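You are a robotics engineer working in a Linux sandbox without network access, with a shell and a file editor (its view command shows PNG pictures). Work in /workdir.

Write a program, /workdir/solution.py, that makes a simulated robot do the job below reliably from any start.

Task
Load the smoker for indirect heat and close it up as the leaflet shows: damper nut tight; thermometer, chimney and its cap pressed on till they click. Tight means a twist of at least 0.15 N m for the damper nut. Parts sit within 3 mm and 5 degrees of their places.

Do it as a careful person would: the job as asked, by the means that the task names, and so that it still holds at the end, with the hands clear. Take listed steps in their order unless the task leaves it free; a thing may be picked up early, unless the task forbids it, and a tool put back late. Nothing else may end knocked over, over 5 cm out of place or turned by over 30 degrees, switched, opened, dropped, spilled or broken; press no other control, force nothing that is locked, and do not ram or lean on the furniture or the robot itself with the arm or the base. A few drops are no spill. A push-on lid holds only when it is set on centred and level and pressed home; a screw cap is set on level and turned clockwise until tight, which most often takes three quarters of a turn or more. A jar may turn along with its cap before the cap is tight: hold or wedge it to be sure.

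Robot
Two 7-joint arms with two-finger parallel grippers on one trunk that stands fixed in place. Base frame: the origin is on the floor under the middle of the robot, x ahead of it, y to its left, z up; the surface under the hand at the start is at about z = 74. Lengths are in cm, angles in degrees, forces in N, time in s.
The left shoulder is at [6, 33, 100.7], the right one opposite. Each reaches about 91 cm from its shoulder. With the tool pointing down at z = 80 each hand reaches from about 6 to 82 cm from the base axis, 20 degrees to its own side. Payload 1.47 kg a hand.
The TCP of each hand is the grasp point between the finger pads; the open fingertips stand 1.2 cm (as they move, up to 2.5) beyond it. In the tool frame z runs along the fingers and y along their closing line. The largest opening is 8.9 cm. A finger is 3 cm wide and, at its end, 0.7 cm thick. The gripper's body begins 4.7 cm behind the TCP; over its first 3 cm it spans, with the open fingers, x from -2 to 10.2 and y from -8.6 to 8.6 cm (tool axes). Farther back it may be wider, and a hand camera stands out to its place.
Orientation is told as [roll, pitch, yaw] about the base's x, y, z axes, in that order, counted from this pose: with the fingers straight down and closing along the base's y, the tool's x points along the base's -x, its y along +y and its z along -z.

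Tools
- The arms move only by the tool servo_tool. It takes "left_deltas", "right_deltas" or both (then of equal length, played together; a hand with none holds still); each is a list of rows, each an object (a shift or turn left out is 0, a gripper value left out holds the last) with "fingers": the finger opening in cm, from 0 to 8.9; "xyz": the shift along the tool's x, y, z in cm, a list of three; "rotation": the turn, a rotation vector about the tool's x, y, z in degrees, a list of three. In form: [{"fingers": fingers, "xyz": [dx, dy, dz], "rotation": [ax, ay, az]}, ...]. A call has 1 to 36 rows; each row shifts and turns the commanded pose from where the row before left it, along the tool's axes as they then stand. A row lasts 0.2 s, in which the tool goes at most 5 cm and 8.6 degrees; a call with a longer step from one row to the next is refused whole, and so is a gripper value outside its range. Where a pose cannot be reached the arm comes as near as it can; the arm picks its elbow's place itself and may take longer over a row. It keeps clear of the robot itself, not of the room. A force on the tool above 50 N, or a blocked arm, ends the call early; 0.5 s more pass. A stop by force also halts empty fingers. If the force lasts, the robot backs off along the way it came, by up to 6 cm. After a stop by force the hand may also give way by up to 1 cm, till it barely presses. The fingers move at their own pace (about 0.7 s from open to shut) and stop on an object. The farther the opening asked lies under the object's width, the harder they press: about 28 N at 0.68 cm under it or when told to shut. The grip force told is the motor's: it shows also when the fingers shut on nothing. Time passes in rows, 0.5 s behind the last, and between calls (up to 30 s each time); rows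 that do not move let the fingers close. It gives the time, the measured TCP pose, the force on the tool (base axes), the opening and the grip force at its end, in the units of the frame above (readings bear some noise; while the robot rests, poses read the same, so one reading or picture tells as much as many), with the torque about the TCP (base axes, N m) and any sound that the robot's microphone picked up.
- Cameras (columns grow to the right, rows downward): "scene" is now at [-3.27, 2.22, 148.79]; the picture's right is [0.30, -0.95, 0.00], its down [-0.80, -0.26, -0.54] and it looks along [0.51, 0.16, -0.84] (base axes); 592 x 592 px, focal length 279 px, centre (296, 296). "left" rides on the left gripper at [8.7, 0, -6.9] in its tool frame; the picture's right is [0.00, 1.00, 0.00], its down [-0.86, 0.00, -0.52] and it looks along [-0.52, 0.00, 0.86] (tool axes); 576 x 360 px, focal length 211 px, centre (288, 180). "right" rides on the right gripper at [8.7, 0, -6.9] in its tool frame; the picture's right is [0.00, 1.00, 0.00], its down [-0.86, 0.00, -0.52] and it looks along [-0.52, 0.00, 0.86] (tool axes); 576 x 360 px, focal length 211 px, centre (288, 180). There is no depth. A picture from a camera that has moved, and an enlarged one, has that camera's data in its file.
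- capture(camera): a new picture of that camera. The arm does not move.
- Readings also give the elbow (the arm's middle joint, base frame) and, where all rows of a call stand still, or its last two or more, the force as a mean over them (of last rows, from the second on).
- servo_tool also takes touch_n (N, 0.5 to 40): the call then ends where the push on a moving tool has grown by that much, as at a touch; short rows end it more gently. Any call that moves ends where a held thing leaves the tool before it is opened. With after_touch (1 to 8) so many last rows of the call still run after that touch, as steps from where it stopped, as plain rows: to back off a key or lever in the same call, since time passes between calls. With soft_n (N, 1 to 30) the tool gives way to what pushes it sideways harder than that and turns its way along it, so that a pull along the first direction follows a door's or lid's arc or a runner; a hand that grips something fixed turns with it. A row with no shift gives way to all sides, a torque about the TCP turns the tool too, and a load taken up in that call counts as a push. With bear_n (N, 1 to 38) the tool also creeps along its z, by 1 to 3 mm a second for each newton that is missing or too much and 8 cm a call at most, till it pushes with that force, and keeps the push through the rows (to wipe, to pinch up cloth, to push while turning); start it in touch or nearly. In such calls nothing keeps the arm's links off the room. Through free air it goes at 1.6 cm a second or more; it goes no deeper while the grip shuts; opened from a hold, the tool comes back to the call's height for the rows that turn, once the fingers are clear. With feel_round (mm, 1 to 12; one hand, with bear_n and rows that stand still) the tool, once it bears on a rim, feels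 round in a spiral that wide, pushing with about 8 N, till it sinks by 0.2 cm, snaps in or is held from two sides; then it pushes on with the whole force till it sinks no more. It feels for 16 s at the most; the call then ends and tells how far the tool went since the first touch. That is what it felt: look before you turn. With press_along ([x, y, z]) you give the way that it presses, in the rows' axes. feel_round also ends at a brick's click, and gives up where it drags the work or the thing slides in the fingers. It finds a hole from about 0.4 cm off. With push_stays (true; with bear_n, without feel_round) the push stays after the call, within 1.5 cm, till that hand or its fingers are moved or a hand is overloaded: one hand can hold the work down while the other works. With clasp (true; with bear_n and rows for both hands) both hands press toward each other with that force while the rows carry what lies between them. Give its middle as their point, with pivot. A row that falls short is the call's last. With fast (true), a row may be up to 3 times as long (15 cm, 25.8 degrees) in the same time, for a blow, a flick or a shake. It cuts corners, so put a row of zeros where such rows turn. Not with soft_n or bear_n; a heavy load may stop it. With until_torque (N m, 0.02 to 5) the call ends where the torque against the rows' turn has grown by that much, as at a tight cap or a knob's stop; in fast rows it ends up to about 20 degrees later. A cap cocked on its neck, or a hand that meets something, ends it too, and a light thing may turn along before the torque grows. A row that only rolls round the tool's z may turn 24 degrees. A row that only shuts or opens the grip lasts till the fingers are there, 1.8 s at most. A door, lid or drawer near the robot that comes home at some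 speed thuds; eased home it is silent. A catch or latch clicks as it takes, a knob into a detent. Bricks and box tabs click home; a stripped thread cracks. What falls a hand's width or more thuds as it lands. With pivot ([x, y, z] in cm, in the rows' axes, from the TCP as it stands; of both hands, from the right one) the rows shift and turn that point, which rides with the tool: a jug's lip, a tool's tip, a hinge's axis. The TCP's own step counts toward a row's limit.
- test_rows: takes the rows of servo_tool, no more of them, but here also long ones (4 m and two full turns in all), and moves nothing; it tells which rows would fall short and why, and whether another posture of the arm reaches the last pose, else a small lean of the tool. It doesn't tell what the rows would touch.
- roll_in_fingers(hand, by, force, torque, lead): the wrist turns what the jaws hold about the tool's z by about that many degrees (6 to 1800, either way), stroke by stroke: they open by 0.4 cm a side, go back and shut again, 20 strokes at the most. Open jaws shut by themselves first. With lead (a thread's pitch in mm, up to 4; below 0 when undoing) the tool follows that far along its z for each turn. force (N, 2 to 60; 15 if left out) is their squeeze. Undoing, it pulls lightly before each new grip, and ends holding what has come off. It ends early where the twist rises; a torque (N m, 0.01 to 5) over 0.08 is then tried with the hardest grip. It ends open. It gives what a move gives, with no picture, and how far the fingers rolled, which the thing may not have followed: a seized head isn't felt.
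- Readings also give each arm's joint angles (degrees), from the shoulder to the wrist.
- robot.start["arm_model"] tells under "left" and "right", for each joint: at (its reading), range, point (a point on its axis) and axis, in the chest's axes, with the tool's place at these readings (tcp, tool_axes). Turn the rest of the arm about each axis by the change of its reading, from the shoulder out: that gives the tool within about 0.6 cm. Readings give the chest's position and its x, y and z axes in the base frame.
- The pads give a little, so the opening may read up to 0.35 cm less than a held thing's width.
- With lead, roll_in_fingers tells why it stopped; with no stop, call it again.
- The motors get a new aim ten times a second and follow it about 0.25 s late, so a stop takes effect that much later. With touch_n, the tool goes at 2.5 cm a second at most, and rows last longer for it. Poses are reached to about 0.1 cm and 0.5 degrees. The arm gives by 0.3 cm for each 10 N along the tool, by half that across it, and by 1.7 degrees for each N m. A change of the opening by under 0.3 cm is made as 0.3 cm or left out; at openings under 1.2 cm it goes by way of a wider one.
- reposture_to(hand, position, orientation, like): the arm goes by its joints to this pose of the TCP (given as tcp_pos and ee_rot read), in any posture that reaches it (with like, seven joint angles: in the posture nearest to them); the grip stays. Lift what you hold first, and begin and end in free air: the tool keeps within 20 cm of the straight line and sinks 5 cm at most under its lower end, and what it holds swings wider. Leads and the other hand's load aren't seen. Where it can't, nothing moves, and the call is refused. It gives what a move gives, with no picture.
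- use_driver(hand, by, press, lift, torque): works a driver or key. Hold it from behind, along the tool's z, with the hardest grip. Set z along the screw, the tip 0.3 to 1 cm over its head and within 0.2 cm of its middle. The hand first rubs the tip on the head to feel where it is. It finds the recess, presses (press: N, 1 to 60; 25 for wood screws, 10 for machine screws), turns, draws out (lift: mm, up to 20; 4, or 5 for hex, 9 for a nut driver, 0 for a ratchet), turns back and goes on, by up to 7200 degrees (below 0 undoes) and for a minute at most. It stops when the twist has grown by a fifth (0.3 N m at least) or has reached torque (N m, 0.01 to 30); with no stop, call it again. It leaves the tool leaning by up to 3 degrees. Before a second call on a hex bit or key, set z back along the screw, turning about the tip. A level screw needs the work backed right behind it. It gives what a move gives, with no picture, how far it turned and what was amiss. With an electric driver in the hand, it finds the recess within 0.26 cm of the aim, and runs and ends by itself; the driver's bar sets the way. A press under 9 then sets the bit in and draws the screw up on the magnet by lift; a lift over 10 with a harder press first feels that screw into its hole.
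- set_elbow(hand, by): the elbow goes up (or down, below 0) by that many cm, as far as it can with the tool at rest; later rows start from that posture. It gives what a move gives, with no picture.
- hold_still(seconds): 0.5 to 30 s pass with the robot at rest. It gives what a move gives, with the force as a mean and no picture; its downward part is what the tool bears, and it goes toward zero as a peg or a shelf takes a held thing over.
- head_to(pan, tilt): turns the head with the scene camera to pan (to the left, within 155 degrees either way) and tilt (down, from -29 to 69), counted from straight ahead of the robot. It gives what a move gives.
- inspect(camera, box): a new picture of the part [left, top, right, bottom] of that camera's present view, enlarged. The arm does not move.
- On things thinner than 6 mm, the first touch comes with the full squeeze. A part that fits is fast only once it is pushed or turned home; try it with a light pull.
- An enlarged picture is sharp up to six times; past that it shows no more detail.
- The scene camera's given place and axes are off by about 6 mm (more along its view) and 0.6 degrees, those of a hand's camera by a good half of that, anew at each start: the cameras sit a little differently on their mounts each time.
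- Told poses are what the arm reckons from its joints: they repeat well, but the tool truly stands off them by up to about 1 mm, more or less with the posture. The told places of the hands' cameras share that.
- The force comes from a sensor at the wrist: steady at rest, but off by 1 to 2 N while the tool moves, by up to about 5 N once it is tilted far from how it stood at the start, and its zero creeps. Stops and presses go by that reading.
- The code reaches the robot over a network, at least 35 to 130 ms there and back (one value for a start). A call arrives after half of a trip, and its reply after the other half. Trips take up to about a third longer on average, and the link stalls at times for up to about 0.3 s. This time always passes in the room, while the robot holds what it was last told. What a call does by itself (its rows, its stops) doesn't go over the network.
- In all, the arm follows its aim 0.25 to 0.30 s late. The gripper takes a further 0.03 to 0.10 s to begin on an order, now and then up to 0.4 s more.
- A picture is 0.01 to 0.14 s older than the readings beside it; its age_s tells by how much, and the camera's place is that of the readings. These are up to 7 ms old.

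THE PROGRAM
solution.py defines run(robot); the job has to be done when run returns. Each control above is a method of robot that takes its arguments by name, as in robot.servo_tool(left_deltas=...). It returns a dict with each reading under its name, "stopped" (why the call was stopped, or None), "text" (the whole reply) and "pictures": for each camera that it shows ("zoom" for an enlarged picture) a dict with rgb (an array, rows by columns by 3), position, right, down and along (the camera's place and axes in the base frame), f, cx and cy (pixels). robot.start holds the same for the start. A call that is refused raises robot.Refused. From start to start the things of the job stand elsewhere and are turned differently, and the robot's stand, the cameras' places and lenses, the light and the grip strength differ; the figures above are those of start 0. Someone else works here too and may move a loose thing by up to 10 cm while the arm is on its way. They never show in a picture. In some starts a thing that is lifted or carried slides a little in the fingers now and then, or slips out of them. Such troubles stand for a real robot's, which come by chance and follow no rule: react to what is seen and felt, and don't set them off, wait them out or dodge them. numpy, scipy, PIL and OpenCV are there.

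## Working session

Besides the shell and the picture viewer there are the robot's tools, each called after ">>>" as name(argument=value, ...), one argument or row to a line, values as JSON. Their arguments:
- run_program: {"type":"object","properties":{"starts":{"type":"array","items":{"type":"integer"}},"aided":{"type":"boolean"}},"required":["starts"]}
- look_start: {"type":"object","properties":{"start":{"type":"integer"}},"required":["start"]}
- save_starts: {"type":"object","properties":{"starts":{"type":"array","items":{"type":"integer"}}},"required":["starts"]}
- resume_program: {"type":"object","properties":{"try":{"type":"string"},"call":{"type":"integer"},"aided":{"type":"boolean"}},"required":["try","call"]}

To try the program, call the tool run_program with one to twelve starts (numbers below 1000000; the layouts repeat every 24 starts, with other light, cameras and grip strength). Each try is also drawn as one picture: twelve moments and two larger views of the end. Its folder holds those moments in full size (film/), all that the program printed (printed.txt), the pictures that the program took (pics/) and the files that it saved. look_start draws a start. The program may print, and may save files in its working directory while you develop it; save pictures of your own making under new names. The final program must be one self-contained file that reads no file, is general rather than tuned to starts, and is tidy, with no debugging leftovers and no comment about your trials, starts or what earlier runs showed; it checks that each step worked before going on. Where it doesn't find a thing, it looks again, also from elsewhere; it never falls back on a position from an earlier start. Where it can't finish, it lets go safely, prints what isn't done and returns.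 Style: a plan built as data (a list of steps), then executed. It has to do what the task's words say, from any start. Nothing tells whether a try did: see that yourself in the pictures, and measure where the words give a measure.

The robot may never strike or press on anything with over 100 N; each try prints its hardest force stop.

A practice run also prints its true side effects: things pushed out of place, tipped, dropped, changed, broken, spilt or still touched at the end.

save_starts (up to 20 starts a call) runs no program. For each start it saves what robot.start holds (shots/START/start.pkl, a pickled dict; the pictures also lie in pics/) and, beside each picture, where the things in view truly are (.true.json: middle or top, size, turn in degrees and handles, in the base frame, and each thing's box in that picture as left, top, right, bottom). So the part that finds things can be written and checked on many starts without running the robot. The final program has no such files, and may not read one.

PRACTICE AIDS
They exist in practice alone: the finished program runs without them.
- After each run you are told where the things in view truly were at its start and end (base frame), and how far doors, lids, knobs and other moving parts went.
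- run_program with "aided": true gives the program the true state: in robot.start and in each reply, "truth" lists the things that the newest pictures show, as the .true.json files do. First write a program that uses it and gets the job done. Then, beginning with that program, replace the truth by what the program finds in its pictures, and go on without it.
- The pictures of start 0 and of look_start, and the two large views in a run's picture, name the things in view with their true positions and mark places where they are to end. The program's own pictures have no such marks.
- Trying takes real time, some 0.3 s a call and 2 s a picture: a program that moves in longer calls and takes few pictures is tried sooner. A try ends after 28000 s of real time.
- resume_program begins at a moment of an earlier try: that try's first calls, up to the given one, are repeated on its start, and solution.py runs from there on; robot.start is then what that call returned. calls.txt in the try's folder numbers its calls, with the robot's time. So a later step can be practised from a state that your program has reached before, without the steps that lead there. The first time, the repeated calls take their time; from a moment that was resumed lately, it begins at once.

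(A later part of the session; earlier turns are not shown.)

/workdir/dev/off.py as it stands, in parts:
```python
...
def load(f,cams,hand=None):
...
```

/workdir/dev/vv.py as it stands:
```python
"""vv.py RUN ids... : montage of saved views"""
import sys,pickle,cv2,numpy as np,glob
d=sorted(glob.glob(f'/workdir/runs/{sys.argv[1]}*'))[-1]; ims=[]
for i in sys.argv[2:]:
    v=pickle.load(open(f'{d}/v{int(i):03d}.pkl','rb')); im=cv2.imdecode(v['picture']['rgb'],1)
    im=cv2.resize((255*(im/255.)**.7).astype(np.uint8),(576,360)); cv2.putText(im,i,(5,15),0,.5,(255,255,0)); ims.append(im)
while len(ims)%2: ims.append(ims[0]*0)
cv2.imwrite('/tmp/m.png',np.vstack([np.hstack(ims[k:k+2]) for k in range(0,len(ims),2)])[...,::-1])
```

```bash
cd /workdir; python - <<'E'
import pickle,glob,numpy as np
np.set_printoptions(precision=1,suppress=True,linewidth=200)
for k in range(12):
    T=pickle.load(open(f'dev/known/known{k}.pkl','rb'))[0]
    B=[t[1] for t in T if t[0]=='fittings board']
    print('layout',k, 'board', B[0][:3,3] if B else None, np.degrees(np.arctan2(B[0][1,0],B[0][0,0])).round() if B else None)
    for t in T:
        if t[0] in('chimney pipe','chimney cap','thermometer','damper nut','vent damper','grease cup') and B:
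            P=np.linalg.inv(B[0])@t[1]; print('    ',t[0].ljust(16),P[:3,3],P[:3,2], '  world',t[1][:3,3])
E
```

```text
layout 0 board [ 63.6 -22.3  74. ] -93.0
     chimney cap      [-11.6   1.    0.8] [0. 0. 1.]   world [ 65.3 -10.9  74.8]
     damper nut       [-31.6  10.4   0. ] [0. 0. 1.]   world [75.8  8.6 74. ]
     vent damper      [-15.5  11.4   0. ] [0. 0. 1.]   world [75.9 -7.6 74. ]
     grease cup       [-36.6  -1.1   0. ] [0. 0. 1.]   world [64.6 14.2 74. ]
     thermometer      [0.2 3.8 0. ] [0. 0. 1.]   world [ 67.4 -22.8  74. ]
     chimney pipe     [-65.7  10.4   2. ] [-0.5 -0.8 -0. ]   world [77.9 42.7 76. ]
layout 1 board [ 69.7 -16.5  74. ] -90.0
     chimney cap      [ 8.9 11.  -0. ] [0. 0. 1.]   world [ 80.7 -25.3  74. ]
     vent damper      [-19.5   1.4  -0. ] [0. 0. 1.]   world [71.  3. 74.]
     damper nut       [-35.7   0.3  -0. ] [-0.  0.  1.]   world [69.9 19.2 74. ]
     chimney pipe     [-50.1 -21.8   2. ] [-1.   0.1 -0. ]   world [47.6 33.5 75.9]
     grease cup       [-31.   11.2  -0. ] [0. 0. 1.]   world [80.7 14.5 74. ]
     thermometer      [-2.2  5.7 -0. ] [-0.  0.  1.]   world [ 75.4 -14.3  74. ]
layout 2 board [ 69.6 -16.6  74. ] -90.0
     chimney cap      [10.6 11.5 -0. ] [-0. -0.  1.]   world [ 81.1 -27.2  74. ]
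     damper nut       [-36.5   5.6  -0. ] [-0.  0.  1.]   world [75.1 19.9 74. ]
     vent damper      [-24.3   6.7  -0. ] [-0. -0.  1.]   world [76.3  7.7 74. ]
     thermometer      [-3.1  4.  -0. ] [-0.  0.  1.]   world [ 73.6 -13.5  74. ]
     chimney pipe     [-66.1  16.2   1.9] [0.5 0.9 0. ]   world [85.7 49.6 75.9]
     grease cup       [-55.4   2.9  -0. ] [-0.  0.  1.]   world [72.4 38.9 74. ]
layout 3 board [ 64.3 -31.4  74. ] -90.0
     chimney cap      [-4.7 15.5 -0. ] [-0. -0.  1.]   world [ 79.8 -26.6  74. ]
     damper nut       [-2.5  7.3 -0. ] [-0. -0.  1.]   world [ 71.6 -28.9  74. ]
     vent damper      [-9.1  0.2  0.8] [-0. -0.  1.]   world [ 64.5 -22.3  74.8]
     grease cup       [-71.   13.6  -0. ] [-0. -0.  1.]   world [77.9 39.6 74. ]
     thermometer      [-9.7  3.3  0.2] [-0.3  0.7  0.7]   world [ 67.6 -21.7  74.2]
     chimney pipe     [-92.5 -18.9   1.9] [-0. -1. -0.]   world [45.4 61.1 76. ]
layout 4 board [ 59.7 -26.6  74. ] -90.0
     chimney cap      [-6.2 18.9 -0. ] [0. 0. 1.]   world [ 78.6 -20.5  74. ]
     vent damper      [-19.2  -8.3   0. ] [-0.  0.  1.]   world [51.4 -7.4 74. ]
     chimney pipe     [-67.8  -2.2   2. ] [0.3 1.  0. ]   world [57.6 41.2 75.9]
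     thermometer      [11.5  6.9 -0. ] [0. 0. 1.]   world [ 66.6 -38.1  74. ]
     grease cup       [-74.6  10.7   0. ] [-0.  0.  1.]   world [70.6 47.9 74. ]
     damper nut       [13.5 -1.9  0.1] [ 0.2 -0.1  1. ]   world [ 57.7 -40.1  74.1]
layout 5 board [ 63.7 -21.1  74. ] -88.0
     chimney cap      [-1.5 10.5  0. ] [0. 0. 1.]   world [ 74.2 -19.3  74. ]
     damper nut       [12.8  6.8 -0. ] [0. 0. 1.]   world [ 70.9 -33.7  74. ]
     vent damper      [-36.3  10.8   0. ] [ 0. -0.  1.]   world [73.4 15.5 74. ]
     grease cup       [-59.5   6.8   0. ] [0. 0. 1.]   world [68.7 38.6 74. ]
     thermometer      [-14.8   3.9   0. ] [0. 0. 1.]   world [67.1 -6.2 74. ]
     chimney pipe     [-44.    1.4   2. ] [0.9 0.5 0. ]   world [63.8 23.  75.9]
layout 6 board [ 60.  -16.6  74. ] -90.0
     chimney cap      [ 4.9 14.7  0. ] [ 0. -0.  1.]   world [ 74.7 -21.6  74. ]
     damper nut       [-7.1 11.8  0. ] [-0. -0.  1.]   world [71.8 -9.5 74. ]
     vent damper      [-29.4   8.4   0. ] [-0. -0.  1.]   world [68.4 12.8 74. ]
     thermometer      [-7.9 -2.   0.8] [-0. -0.  1.]   world [58.  -8.8 74.8]
     grease cup       [-45.3   2.5  -0. ] [-0. -0.  1.]   world [62.5 28.7 74. ]
     chimney pipe     [-27.9  -0.3   1.9] [ 1.  -0.1  0. ]   world [59.8 11.3 75.9]
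layout 7 board [ 64.6 -21.8  74. ] -90.0
     chimney cap      [-15.4   9.8  -0. ] [ 0. -0.  1.]   world [74.4 -6.4 74. ]
     grease cup       [-52.3   3.    0. ] [-0. -0.  1.]   world [67.6 30.5 74. ]
     vent damper      [-4.4 18.6  0. ] [ 0. -0.  1.]   world [ 83.2 -17.5  74. ]
     thermometer      [-12.1   1.8   0.8] [ 0. -0.  1.]   world [66.4 -9.7 74.8]
     chimney pipe     [-91.8 -19.3   2. ] [-0. -1. -0.]   world [45.4 70.1 76. ]
     damper nut       [ 3.5 -4.6  0.6] [-0.2  0.7  0.6]   world [ 60.  -25.2  74.6]
layout 8 board [ 66.1 -17.7  74. ] -89.0
     chimney cap      [ 5. 13.  0.] [0. 0. 1.]   world [ 79.2 -22.5  74. ]
     damper nut       [-10.4  14.2  -0. ] [-0.  0.  1.]   world [80.1 -7.1 74. ]
     vent damper      [-28.4   8.9  -0. ] [-0.  0.  1.]   world [74.6 10.9 74. ]
     chimney pipe     [-75.3   2.8   1.9] [0.9 0.5 0. ]   world [67.8 57.7 75.9]
     thermometer      [-2.  -0.2  0.8] [-0.  0.  1.]   world [ 65.8 -15.7  74.8]
     grease cup       [-56.7   1.3  -0. ] [-0.  0.  1.]   world [66.6 39.1 74. ]
layout 9 board [ 70.7 -22.4  74. ] -88.0
     chimney cap      [ 7.3  8.8 -0. ] [-0.  0.  1.]   world [ 79.7 -29.4  74. ]
     vent damper      [-17.3   9.6  -0. ] [-0. -0.  1.]   world [79.6 -4.8 74. ]
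     damper nut       [-32.2   2.7   0. ] [0. 0. 1.]   world [72.2  9.8 74. ]
     thermometer      [-12.5   2.3   0.2] [-0.8 -0.   0.7]   world [72.6 -9.8 74.2]
     grease cup       [-60.   15.4   0. ] [0. 0. 1.]   world [84.  38.1 74. ]
     chimney pipe     [-72.3   7.1   2. ] [-0.3 -1.  -0. ]   world [75.2 50.  76. ]
layout 10 board [ 64.7 -21.7  74. ] -90.0
     chimney cap      [-9.8  8.8  0. ] [0. 0. 1.]   world [ 73.5 -11.9  74. ]
     vent damper      [-28.8   3.9   0. ] [0. 0. 1.]   world [68.6  7.1 74. ]
     damper nut       [-19.5   4.8   0. ] [0. 0. 1.]   world [69.5 -2.2 74. ]
     thermometer      [ 9.7  9.3 -0. ] [0. 0. 1.]   world [ 74.  -31.4  74. ]
     grease cup       [-59.5  14.5   0. ] [0. 0. 1.]   world [79.1 37.8 74. ]
     chimney pipe     [-51.    7.8   2. ] [ 1.   0.1 -0. ]   world [72.4 29.3 75.9]
layout 11 board [ 65.2 -32.4  74. ] -91.0
     damper nut       [-35.2   9.    0. ] [ 0. -0.  1.]   world [74.9  2.6 74. ]
     vent damper      [-26.    2.2   0. ] [ 0. -0.  1.]   world [67.9 -6.4 74. ]
     thermometer      [-0.1 10.5  0. ] [ 0. -0.  1.]   world [ 75.7 -32.5  74. ]
     grease cup       [-49.2   8.2   0. ] [ 0. -0.  1.]   world [74.3 16.6 74. ]
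```

```bash
cd /workdir; python dev/vv.py 025_start29 26 27 28 35 36 37 38 39
```

```text
(no output)
```

View /tmp/m.png

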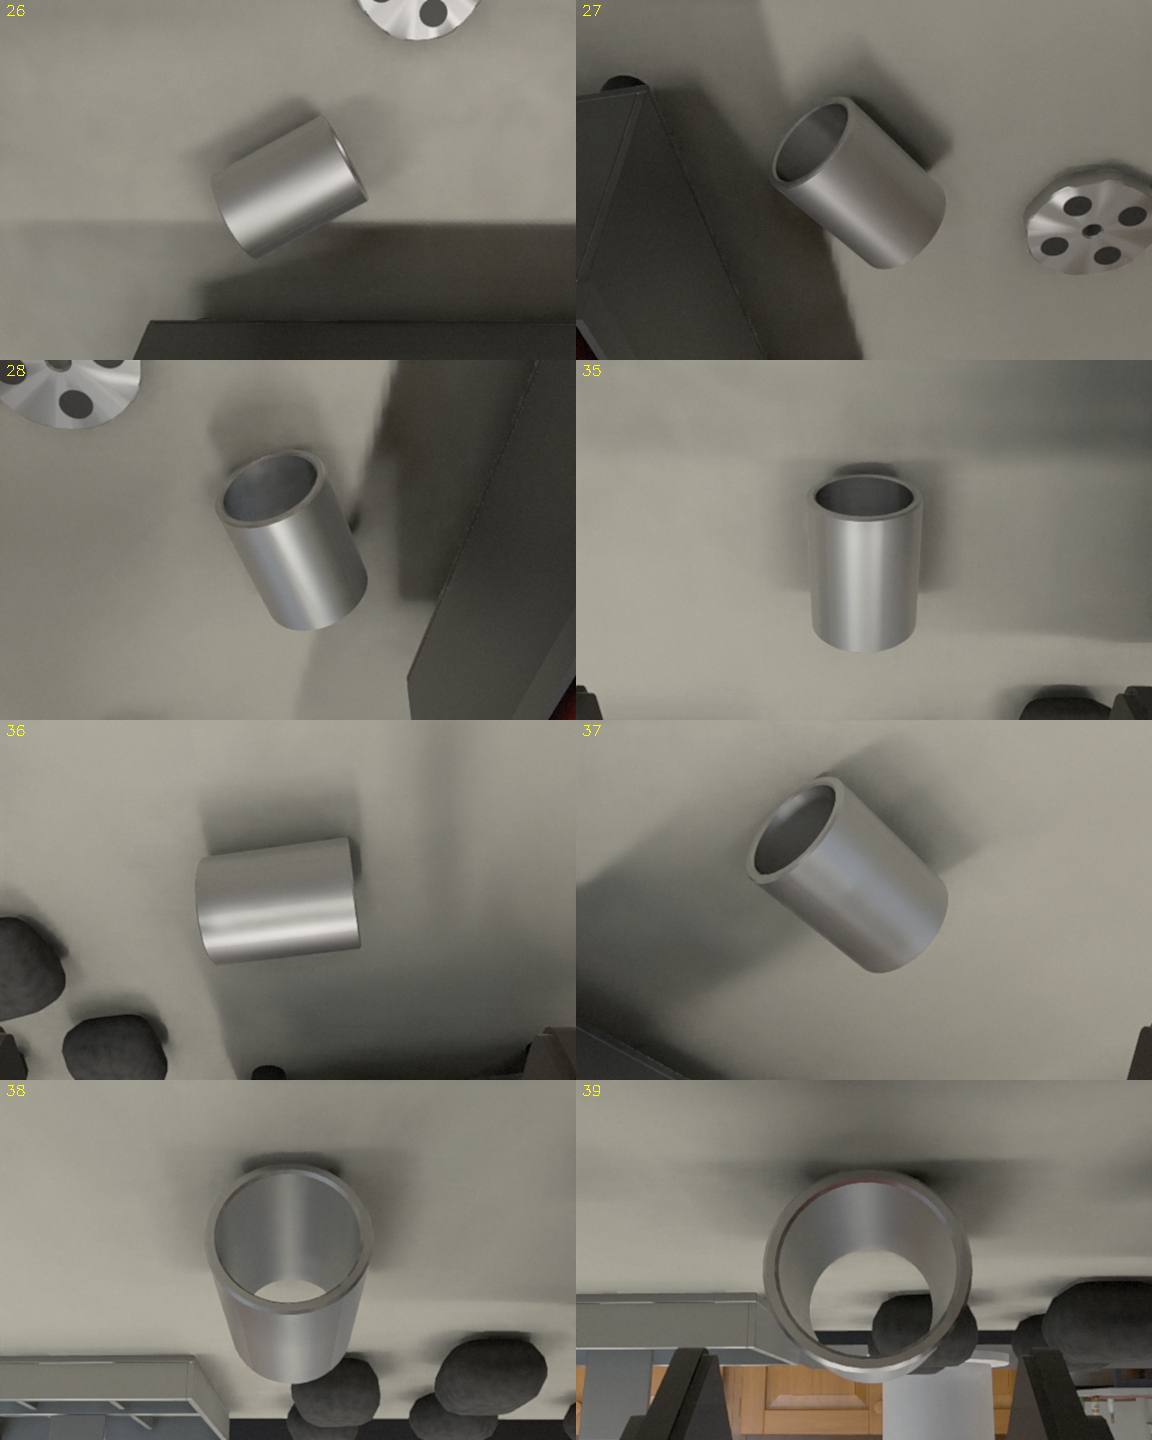

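```bash
cd /workdir; for r in 024_start29 023_start29 025_start53 025_start24 025_start35 019_start33 023_start31; do echo "== $r"; grep -n -i "pipe" runs/$r/log.txt | grep -E "refit|load|choose|freely" | cut -c1-170 | head -30; done
```

```text
== 024_start29
73:  freely v[28, 29, 30] 2.2s chimney pipe [65.06 20.73 75.95] yaw 119 tilt 90 sup 0.68 
76:  choose 0.2s chimney pipe [65.06 20.73 75.95] yaw -61 tilt 90 sup 0.68 None
79:  choose 0.6s chimney pipe [65.06 20.73 75.95] yaw -61 tilt 90 sup 0.68 left cost 1.33 open 7.1 drop 0.00 tilts 15/0/90 tip[-0.77 -0.21  2.65] to [48.53 36.19 75.95]
82:  refit v31 chimney pipe s0.73 n4 at[65.06 20.72 75.95] yaw -60.8 tilt 90.0 d[ 0.   -0.01 -0.  ]
84:  refit v32 chimney pipe s0.74 n5 at[65.08 20.71 75.95] yaw -61.0 tilt 90.0 d[ 0.01 -0.   -0.  ]
89:  load v34 chimney pipe at[0.08 0.   1.49] s0.92 
92:  load v35 chimney pipe at[0.08 0.   1.49] s0.75 
97:  refit v36 chimney pipe s0.71 n1 at[46.33 37.82 75.95] yaw -59.8 tilt 90.0 d[-0.34 -0.25  0.  ]
101:  freely v[37, 38, 39] 2.2s chimney pipe [46.37 37.7  75.95] yaw -45 tilt 90 sup 0.68 
104:  choose 0.2s chimney pipe [46.37 37.7  75.95] yaw -45 tilt 90 sup 0.68 left cost 4.85 open 5.7 drop 0.00 tilts 45/45/0 tip[-0.49  0.    3.11] to [54.59  4.34 91.7 ]
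106:  refit v40 chimney pipe s0.61 n4 at[46.37 37.72 75.95] yaw -44.6 tilt 90.0 d[ 0.01  0.01 -0.  ]
108:  refit v41 chimney pipe s0.66 n5 at[46.38 37.73 75.95] yaw -44.7 tilt 90.0 d[ 0.01  0.01 -0.  ]
113:  load v43 chimney pipe at[0.72 0.   2.41] s0.83 
115:  load v44 chimney pipe at[0.72 0.   2.41] s0.63 
117:  load v45 chimney pipe at[0.7  0.03 2.4 ] s0.57 SLID d[-0.02  0.03 -0.  ] r[-0.1  0.3 -0. ]
127:  refit v46 chimney pipe s0.67 n1 at[54.55  4.09 94.35] yaw -88.9 tilt 0.0 d[-0.1  -0.37 -0.  ]
131:  refit v46,47,48,49,50 chimney pipe s0.67 n5 at[54.65  4.3  94.35] yaw -87.7 tilt 0.0 d[ 0.06  0.24 -0.  ]
132:  refit v46,47,48,49,50 chimney pipe s0.83 n6 at[54.66  4.31 94.17] yaw -90.6 tilt 0.4 d[ 0.01  0.01 -0.18]
== 023_start29
841:  refit v269,263,255,268 chimney pipe s0.54 n6 at[65.04 20.77 75.95] yaw 119.0 tilt 90.0 d[ 0.01 -0.03 -0.  ]
892:  freely v[282, 283, 284] 2.2s chimney pipe [65.03 20.72 75.95] yaw -60 tilt 90 sup 0.63 
893:  choose 0.1s chimney pipe [65.03 20.72 75.95] yaw -60 tilt 90 sup 0.63 None
894:  choose 0.7s chimney pipe [65.03 20.72 75.95] yaw -60 tilt 90 sup 0.63 left cost 1.67 open 7.1 drop 0.00 tilts 15/0/90 tip[-0.77 -0.21  2.65] to [32.33 -6.56 75.95]
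897:  refit v285 chimney pipe s0.74 n4 at[65.03 20.72 75.95] yaw -60.5 tilt 90.0 d[-0.   -0.01  0.  ]
899:  refit v286 chimney pipe s0.75 n5 at[65.03 20.71 75.95] yaw -60.6 tilt 90.0 d[ 0.   -0.01  0.  ]
904:  load v288 chimney pipe at[0.05 0.   1.48] s0.92 
907:  load v289 chimney pipe at[0.05 0.   1.48] s0.80 
912:  refit v290 chimney pipe s0.72 n1 at[32.52 -3.74 75.95] yaw -104.8 tilt 90.0 d[0.19 0.17 0.  ]
916:  freely v[291, 292, 293] 2.3s chimney pipe [32.56 -3.76 75.95] yaw -89 tilt 90 sup 0.66 
917:  choose 0.4s chimney pipe [32.56 -3.76 75.95] yaw -89 tilt 90 sup 0.66 left cost 4.08 open 5.7 drop 0.00 tilts 45/45/180 tip[-0.49 -0.    2.19] to [54.47  4.39 97.  
919:  refit v294 chimney pipe s0.79 n4 at[32.58 -3.73 75.95] yaw -89.7 tilt 90.0 d[0.02 0.03 0.  ]
921:  refit v295 chimney pipe s0.77 n5 at[32.58 -3.73 75.95] yaw -89.7 tilt 90.0 d[-0.  0.  0.]
926:  load v297 chimney pipe at[-0.63  0.    2.42] s0.83 
928:  load v298 chimney pipe at[-0.72  0.03  2.47] s0.61 SLID d[-0.09  0.03  0.04] r[0.4 0.4 0.1]
931:  load v299 chimney pipe at[-0.72  0.03  2.47] s0.85 
936:  refit v300 chimney pipe s0.72 n1 at[54.46  4.31 94.35] yaw -90.1 tilt 0.0 d[0. 0. 0.]
== 025_start53
74:  freely v[26, 27, 28] 2.4s chimney pipe [65.04 20.69 75.87] yaw -62 tilt 88 sup 0.67 
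76:  choose 0.1s chimney pipe [65.04 20.69 75.87] yaw 118 tilt 92 sup 0.67 None
77:  choose 0.2s chimney pipe [65.04 20.69 75.87] yaw 118 tilt 92 sup 0.67 left cost 6.57 open 5.7 drop 0.00 tilts 18/8/90 tip[-0.67  0.18  3.51] to [43.8  38.15 75.95]
79:  refit v29 chimney pipe s0.57 n4 at[65.04 20.67 75.87] yaw 118.7 tilt 91.7 d[ 0.01 -0.02 -0.  ]
82:  refit v30 chimney pipe s0.60 n5 at[65.04 20.66 75.87] yaw 118.8 tilt 91.7 d[ 0.   -0.01 -0.  ]
87:  load v32 chimney pipe at[-0.96  0.    1.82] s0.79 
89:  load v33 chimney pipe at[-0.96  0.    1.82] s0.84 
98:  refit v34 chimney pipe s0.72 n1 at[46.38 38.13 75.95] yaw -164.8 tilt 90.0 d[-0.06 -0.02 -0.  ]
102:  freely v[35, 36, 37] 2.4s chimney pipe [46.43 38.12 75.8 ] yaw 0 tilt 90 sup 0.66 
104:  choose 0.2s chimney pipe [46.43 38.12 75.8 ] yaw -180 tilt 90 sup 0.66 left cost 4.11 open 5.7 drop 0.00 tilts 45/45/0 tip[-0.49  0.    3.11] to [54.6   4.31 91.7 ]
106:  refit v38 chimney pipe s0.83 n4 at[46.43 38.12 75.8 ] yaw -179.9 tilt 90.1 d[-0.  0.  0.]
108:  refit v39 chimney pipe s0.78 n5 at[46.43 38.12 75.8 ] yaw -179.8 tilt 90.1 d[0. 0. 0.]
113:  load v41 chimney pipe at[-0.58  0.    2.5 ] s0.80 
115:  load v42 chimney pipe at[-0.58  0.    2.5 ] s0.66 
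117:  load v43 chimney pipe at[-0.58  0.    2.5 ] s0.85 
122:  refit v44 chimney pipe s0.90 n1 at[54.54  4.34 94.35] yaw -89.8 tilt 0.0 d[-0.11  0.02 -0.  ]
== 025_start24
73:  freely v[26, 27, 28] 2.3s chimney pipe [75.82 44.05 75.95] yaw 144 tilt 90 sup 0.64 
74:  choose 0.3s chimney pipe [75.82 44.05 75.95] yaw 144 tilt 90 sup 0.64 left cost 4.42 open 5.7 drop 0.00 tilts 45/45/180 tip[-0.49  0.    2.19] to [54.56  4.19 97.  ]
76:  refit v29 chimney pipe s0.62 n4 at[75.83 44.06 75.95] yaw 143.9 tilt 90.0 d[ 0.01  0.01 -0.  ]
78:  refit v30 chimney pipe s0.68 n5 at[75.84 44.08 75.95] yaw 144.0 tilt 90.0 d[ 0.01  0.01 -0.  ]
85:  load v32 chimney pipe at[0.66 0.   2.4 ] s0.62 
87:  load v33 chimney pipe at[0.66 0.   2.4 ] s0.76 
92:  load v34 chimney pipe at[0.66 0.   2.4 ] s0.81 
97:  refit v35 chimney pipe s0.74 n1 at[54.59  4.15 94.35] yaw -89.8 tilt 0.0 d[0. 0. 0.]
== 025_start35
128:  refit v46,48,45,47 chimney pipe s0.53 n6 at[84.16 31.68 75.95] yaw 92.0 tilt 90.0 d[-0.33 -0.05 -0.  ]
184:  refit v61,63,62,64 chimney pipe GONE s0.28 n6 at[84.04 31.66 75.95] yaw 92.8 tilt 90.0 d[0. 0. 0.]
296:  refit v93,94,95,96 chimney pipe s0.44 n6 at[86.21 31.8  75.95] yaw -88.0 tilt 90.0 d[ 0.06 -0.03  0.  ]
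355:  freely v[106, 107, 108] 2.1s chimney pipe [84.98 31.84 75.95] yaw -86 tilt 90 sup 0.66 
356:  choose 0.1s chimney pipe [84.98 31.84 75.95] yaw -86 tilt 90 sup 0.66 None
357:  choose 0.4s chimney pipe [84.98 31.84 75.95] yaw -86 tilt 90 sup 0.66 left cost 3.59 open 7.1 drop 0.00 tilts 45/0/90 tip[-0.57  0.57  2.65] to [46.48 23.6  75.95]
360:  refit v109 chimney pipe GONE s0.25 n3 at[84.98 31.84 75.95] yaw -85.6 tilt 90.0 d[0. 0. 0.]
381:  freely v[115, 116, 117] 2.3s chimney pipe [82.53 38.05 75.95] yaw 94 tilt 90 sup 0.63 
382:  choose 0.1s chimney pipe [82.53 38.05 75.95] yaw 94 tilt 90 sup 0.63 None
383:  choose 0.6s chimney pipe [82.53 38.05 75.95] yaw 94 tilt 90 sup 0.63 left cost 0.65 open 7.1 drop 0.00 tilts 30/0/90 tip[-0.69 -0.4   2.65] to [46.48 28.9  75.96]
386:  refit v118 chimney pipe s0.75 n4 at[82.53 38.03 75.95] yaw 93.5 tilt 90.0 d[ 0.   -0.02 -0.  ]
388:  refit v119 chimney pipe s0.70 n5 at[82.54 38.03 75.95] yaw 93.6 tilt 90.0 d[ 0.01 -0.01 -0.  ]
393:  load v121 chimney pipe at[-0.01  0.    1.41] s0.83 
395:  load v122 chimney pipe at[-0.01  0.    1.41] s0.92 
400:  refit v123 chimney pipe s0.75 n1 at[46.6  26.15 75.95] yaw 60.3 tilt 90.0 d[ 0.12 -0.1  -0.  ]
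404:  freely v[124, 125, 126] 2.1s chimney pipe [46.55 26.29 75.95] yaw -89 tilt 90 sup 0.63 
405:  choose 0.4s chimney pipe [46.55 26.29 75.95] yaw -89 tilt 90 sup 0.63 left cost 4.14 open 5.7 drop 0.00 tilts 53/38/0 tip[-0.43  0.    3.04] to [54.57 -5.67 91.7 ]
407:  refit v127 chimney pipe s0.68 n4 at[46.54 26.25 75.95] yaw -89.3 tilt 90.0 d[-0.01 -0.05 -0.  ]
409:  refit v128 chimney pipe s0.60 n5 at[46.54 26.25 75.95] yaw -89.5 tilt 90.0 d[-0.01  0.   -0.  ]
415:  load v130 chimney pipe at[0.63 0.   2.46] s0.81 
417:  load v131 chimney pipe at[0.63 0.   2.46] s0.77 
420:  load v132 chimney pipe at[0.63 0.   2.46] s0.89 
425:  refit v133 chimney pipe s0.76 n1 at[54.57 -5.7  94.35] yaw -89.9 tilt 0.0 d[0. 0. 0.]
== 019_start33
156:  freely v[45, 46, 47] 1.7s chimney pipe [72.98 51.42 75.81] yaw 166 tilt 90 sup 0.62 
157:  choose 0.2s chimney pipe [72.98 51.42 75.81] yaw 166 tilt 90 sup 0.62 left cost 5.20 open 5.7 drop 0.00 tilts 45/45 tip[-0.42  0.    2.12] to [59.56  4.2  97.  ]
159:  refit v48 chimney pipe s0.43 n4 at[72.98 51.42 75.81] yaw 166.0 tilt 90.1 d[-0. -0.  0.]
164:  refit v49 chimney pipe s0.67 n5 at[72.97 51.42 75.81] yaw 166.1 tilt 90.1 d[-0.01  0.    0.  ]
174:  load v51 chimney pipe at[0.71 0.   2.47] s0.78 
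176:  load v52 chimney pipe at[0.71 0.   2.47] s0.73 
182:  load v53 chimney pipe at[0.71 0.   2.47] s0.87 
== 023_start31
666:  freely v[191, 192, 193] 2.5s chimney pipe [75.51 37.16 75.95] yaw 54 tilt 90 sup 0.68 
667:  choose 0.2s chimney pipe [75.51 37.16 75.95] yaw 54 tilt 90 sup 0.68 None
668:  choose 0.7s chimney pipe [75.51 37.16 75.95] yaw 54 tilt 90 sup 0.68 left cost 7.93 open 6.5 drop 0.00 tilts 40/52/0 tip[-0.27 -0.07  3.39] to [36.1   0.04 74.  ]
670:  refit v194 chimney pipe s0.78 n4 at[75.53 37.17 75.95] yaw 53.5 tilt 90.0 d[ 0.02  0.01 -0.  ]
672:  refit v195 chimney pipe s0.80 n5 at[75.53 37.17 75.95] yaw 53.5 tilt 90.0 d[ 0. -0. -0.]
678:  load v197 chimney pipe at[-0.78  0.    2.68] s0.76 
683:  load v198 chimney pipe at[-0.78  0.    2.68] s0.91 
691:  refit v199 chimney pipe s0.68 n1 at[35.89  0.03 76.65] yaw -180.0 tilt 0.0 d[-0.21 -0.01 -0.  ]
695:  freely v[200, 201, 202] 2.7s chimney pipe [35.95  0.02 76.44] yaw -127 tilt 180 sup 0.74 
696:  choose 1.0s chimney pipe [35.95  0.02 76.44] yaw -127 tilt 180 sup 0.74 left cost 0.24 open 5.7 drop 0.00 tilts 0/0/180 tip[0.  0.  2.9] to [65.79 16.41 97.  ]
698:  refit v203 chimney pipe s0.82 n4 at[35.95  0.02 76.44] yaw -125.7 tilt 179.6 d[-0. -0.  0.]
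700:  refit v204 chimney pipe s0.83 n5 at[35.94  0.02 76.44] yaw -121.0 tilt 179.6 d[-0. -0.  0.]
705:  load v206 chimney pipe at[-0.06 -0.    2.15] s0.80 
707:  load v207 chimney pipe at[-0.06 -0.    2.15] s0.79 
710:  load v208 chimney pipe at[-0.06 -0.    2.15] s0.83 
715:  refit v209 chimney pipe s0.85 n1 at[65.8  16.45 94.35] yaw 13.5 tilt 0.0 d[0. 0. 0.]
```

```bash
cd /workdir; cat > dev/vm.py <<'E'
"""vm.py run:id ... : montage of saved views from several runs"""
import sys,pickle,cv2,numpy as np,glob
ims=[]
for a in sys.argv[1:]:
    r,i=a.split(':'); d=sorted(glob.glob(f'/workdir/runs/{r}*'))[-1]
    v=pickle.load(open(f'{d}/v{int(i):03d}.pkl','rb')); im=cv2.imdecode(v['picture']['rgb'],1); s=im.shape
    im=cv2.resize((255*(im/255.)**.7).astype(np.uint8),(576,360)); cv2.putText(im,a+f' {s[1]}x{s[0]} f{v["picture"]["f"]:.0f}',(5,15),0,.5,(255,255,0)); ims.append(im)
while len(ims)%2: ims.append(ims[0]*0)
cv2.imwrite('/tmp/m.png',np.vstack([np.hstack(ims[k:k+2]) for k in range(0,len(ims),2)])[...,::-1])
E
python dev/vm.py 024_start29:41 019_start33:49 023_start31:195 025_start53:39 023_start29:295 025_start24:30 025_start35:128 025_start29:39
```

```text
(no output)
```

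View /tmp/m.png

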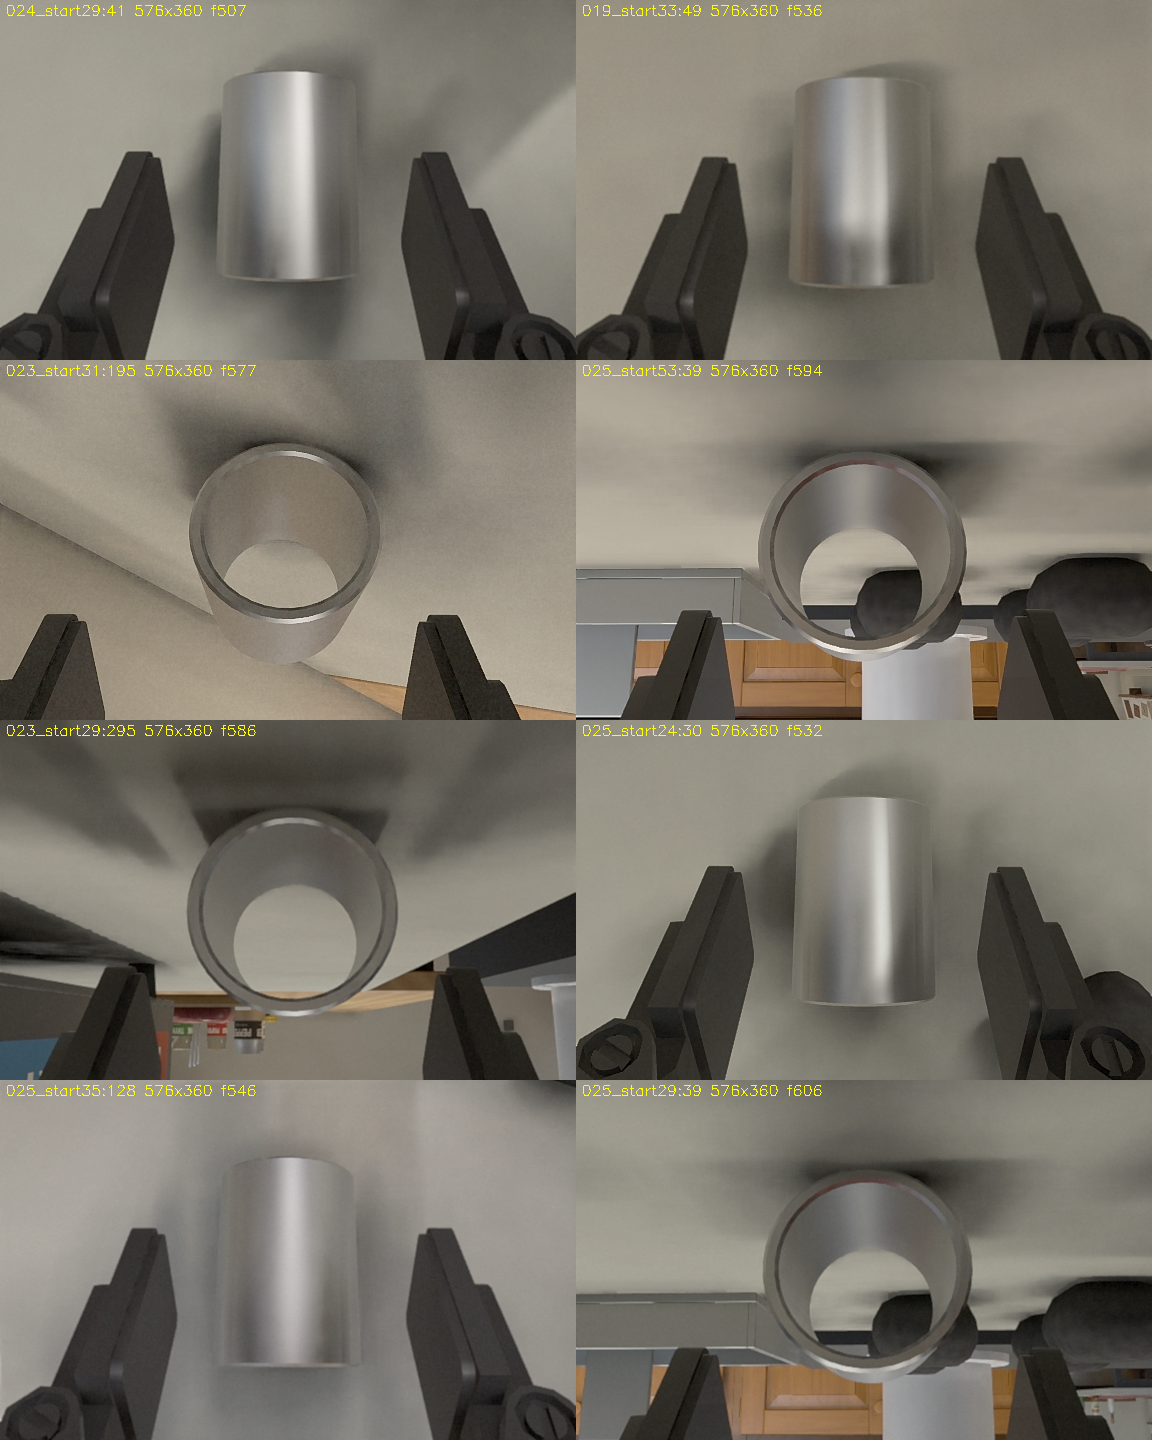

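```bash
cd /workdir; python - <<'E'
import pickle,cv2,numpy as np,glob
def get(r,i):
    v=pickle.load(open(f'runs/{r}/v{i:03d}.pkl','rb')); return cv2.imdecode(v['picture']['rgb'],1)
out=[]
for r,i,(cx,cy) in (('023_start31',195,(285,175)),('025_start53',39,(286,190)),('023_start29',295,(292,192)),('025_start29',39,(291,190))):
    im=get(r,i)[cy-120:cy+120,cx-120:cx+120]; im=(255*(im/im.max())**.8).astype(np.uint8)
    out.append(cv2.resize(im,None,fx=3,fy=3,interpolation=cv2.INTER_CUBIC))
cv2.imwrite('/tmp/m.png',np.vstack([np.hstack(out[:2]),np.hstack(out[2:])])[...,::-1])
E
```

```text
(no output)
```

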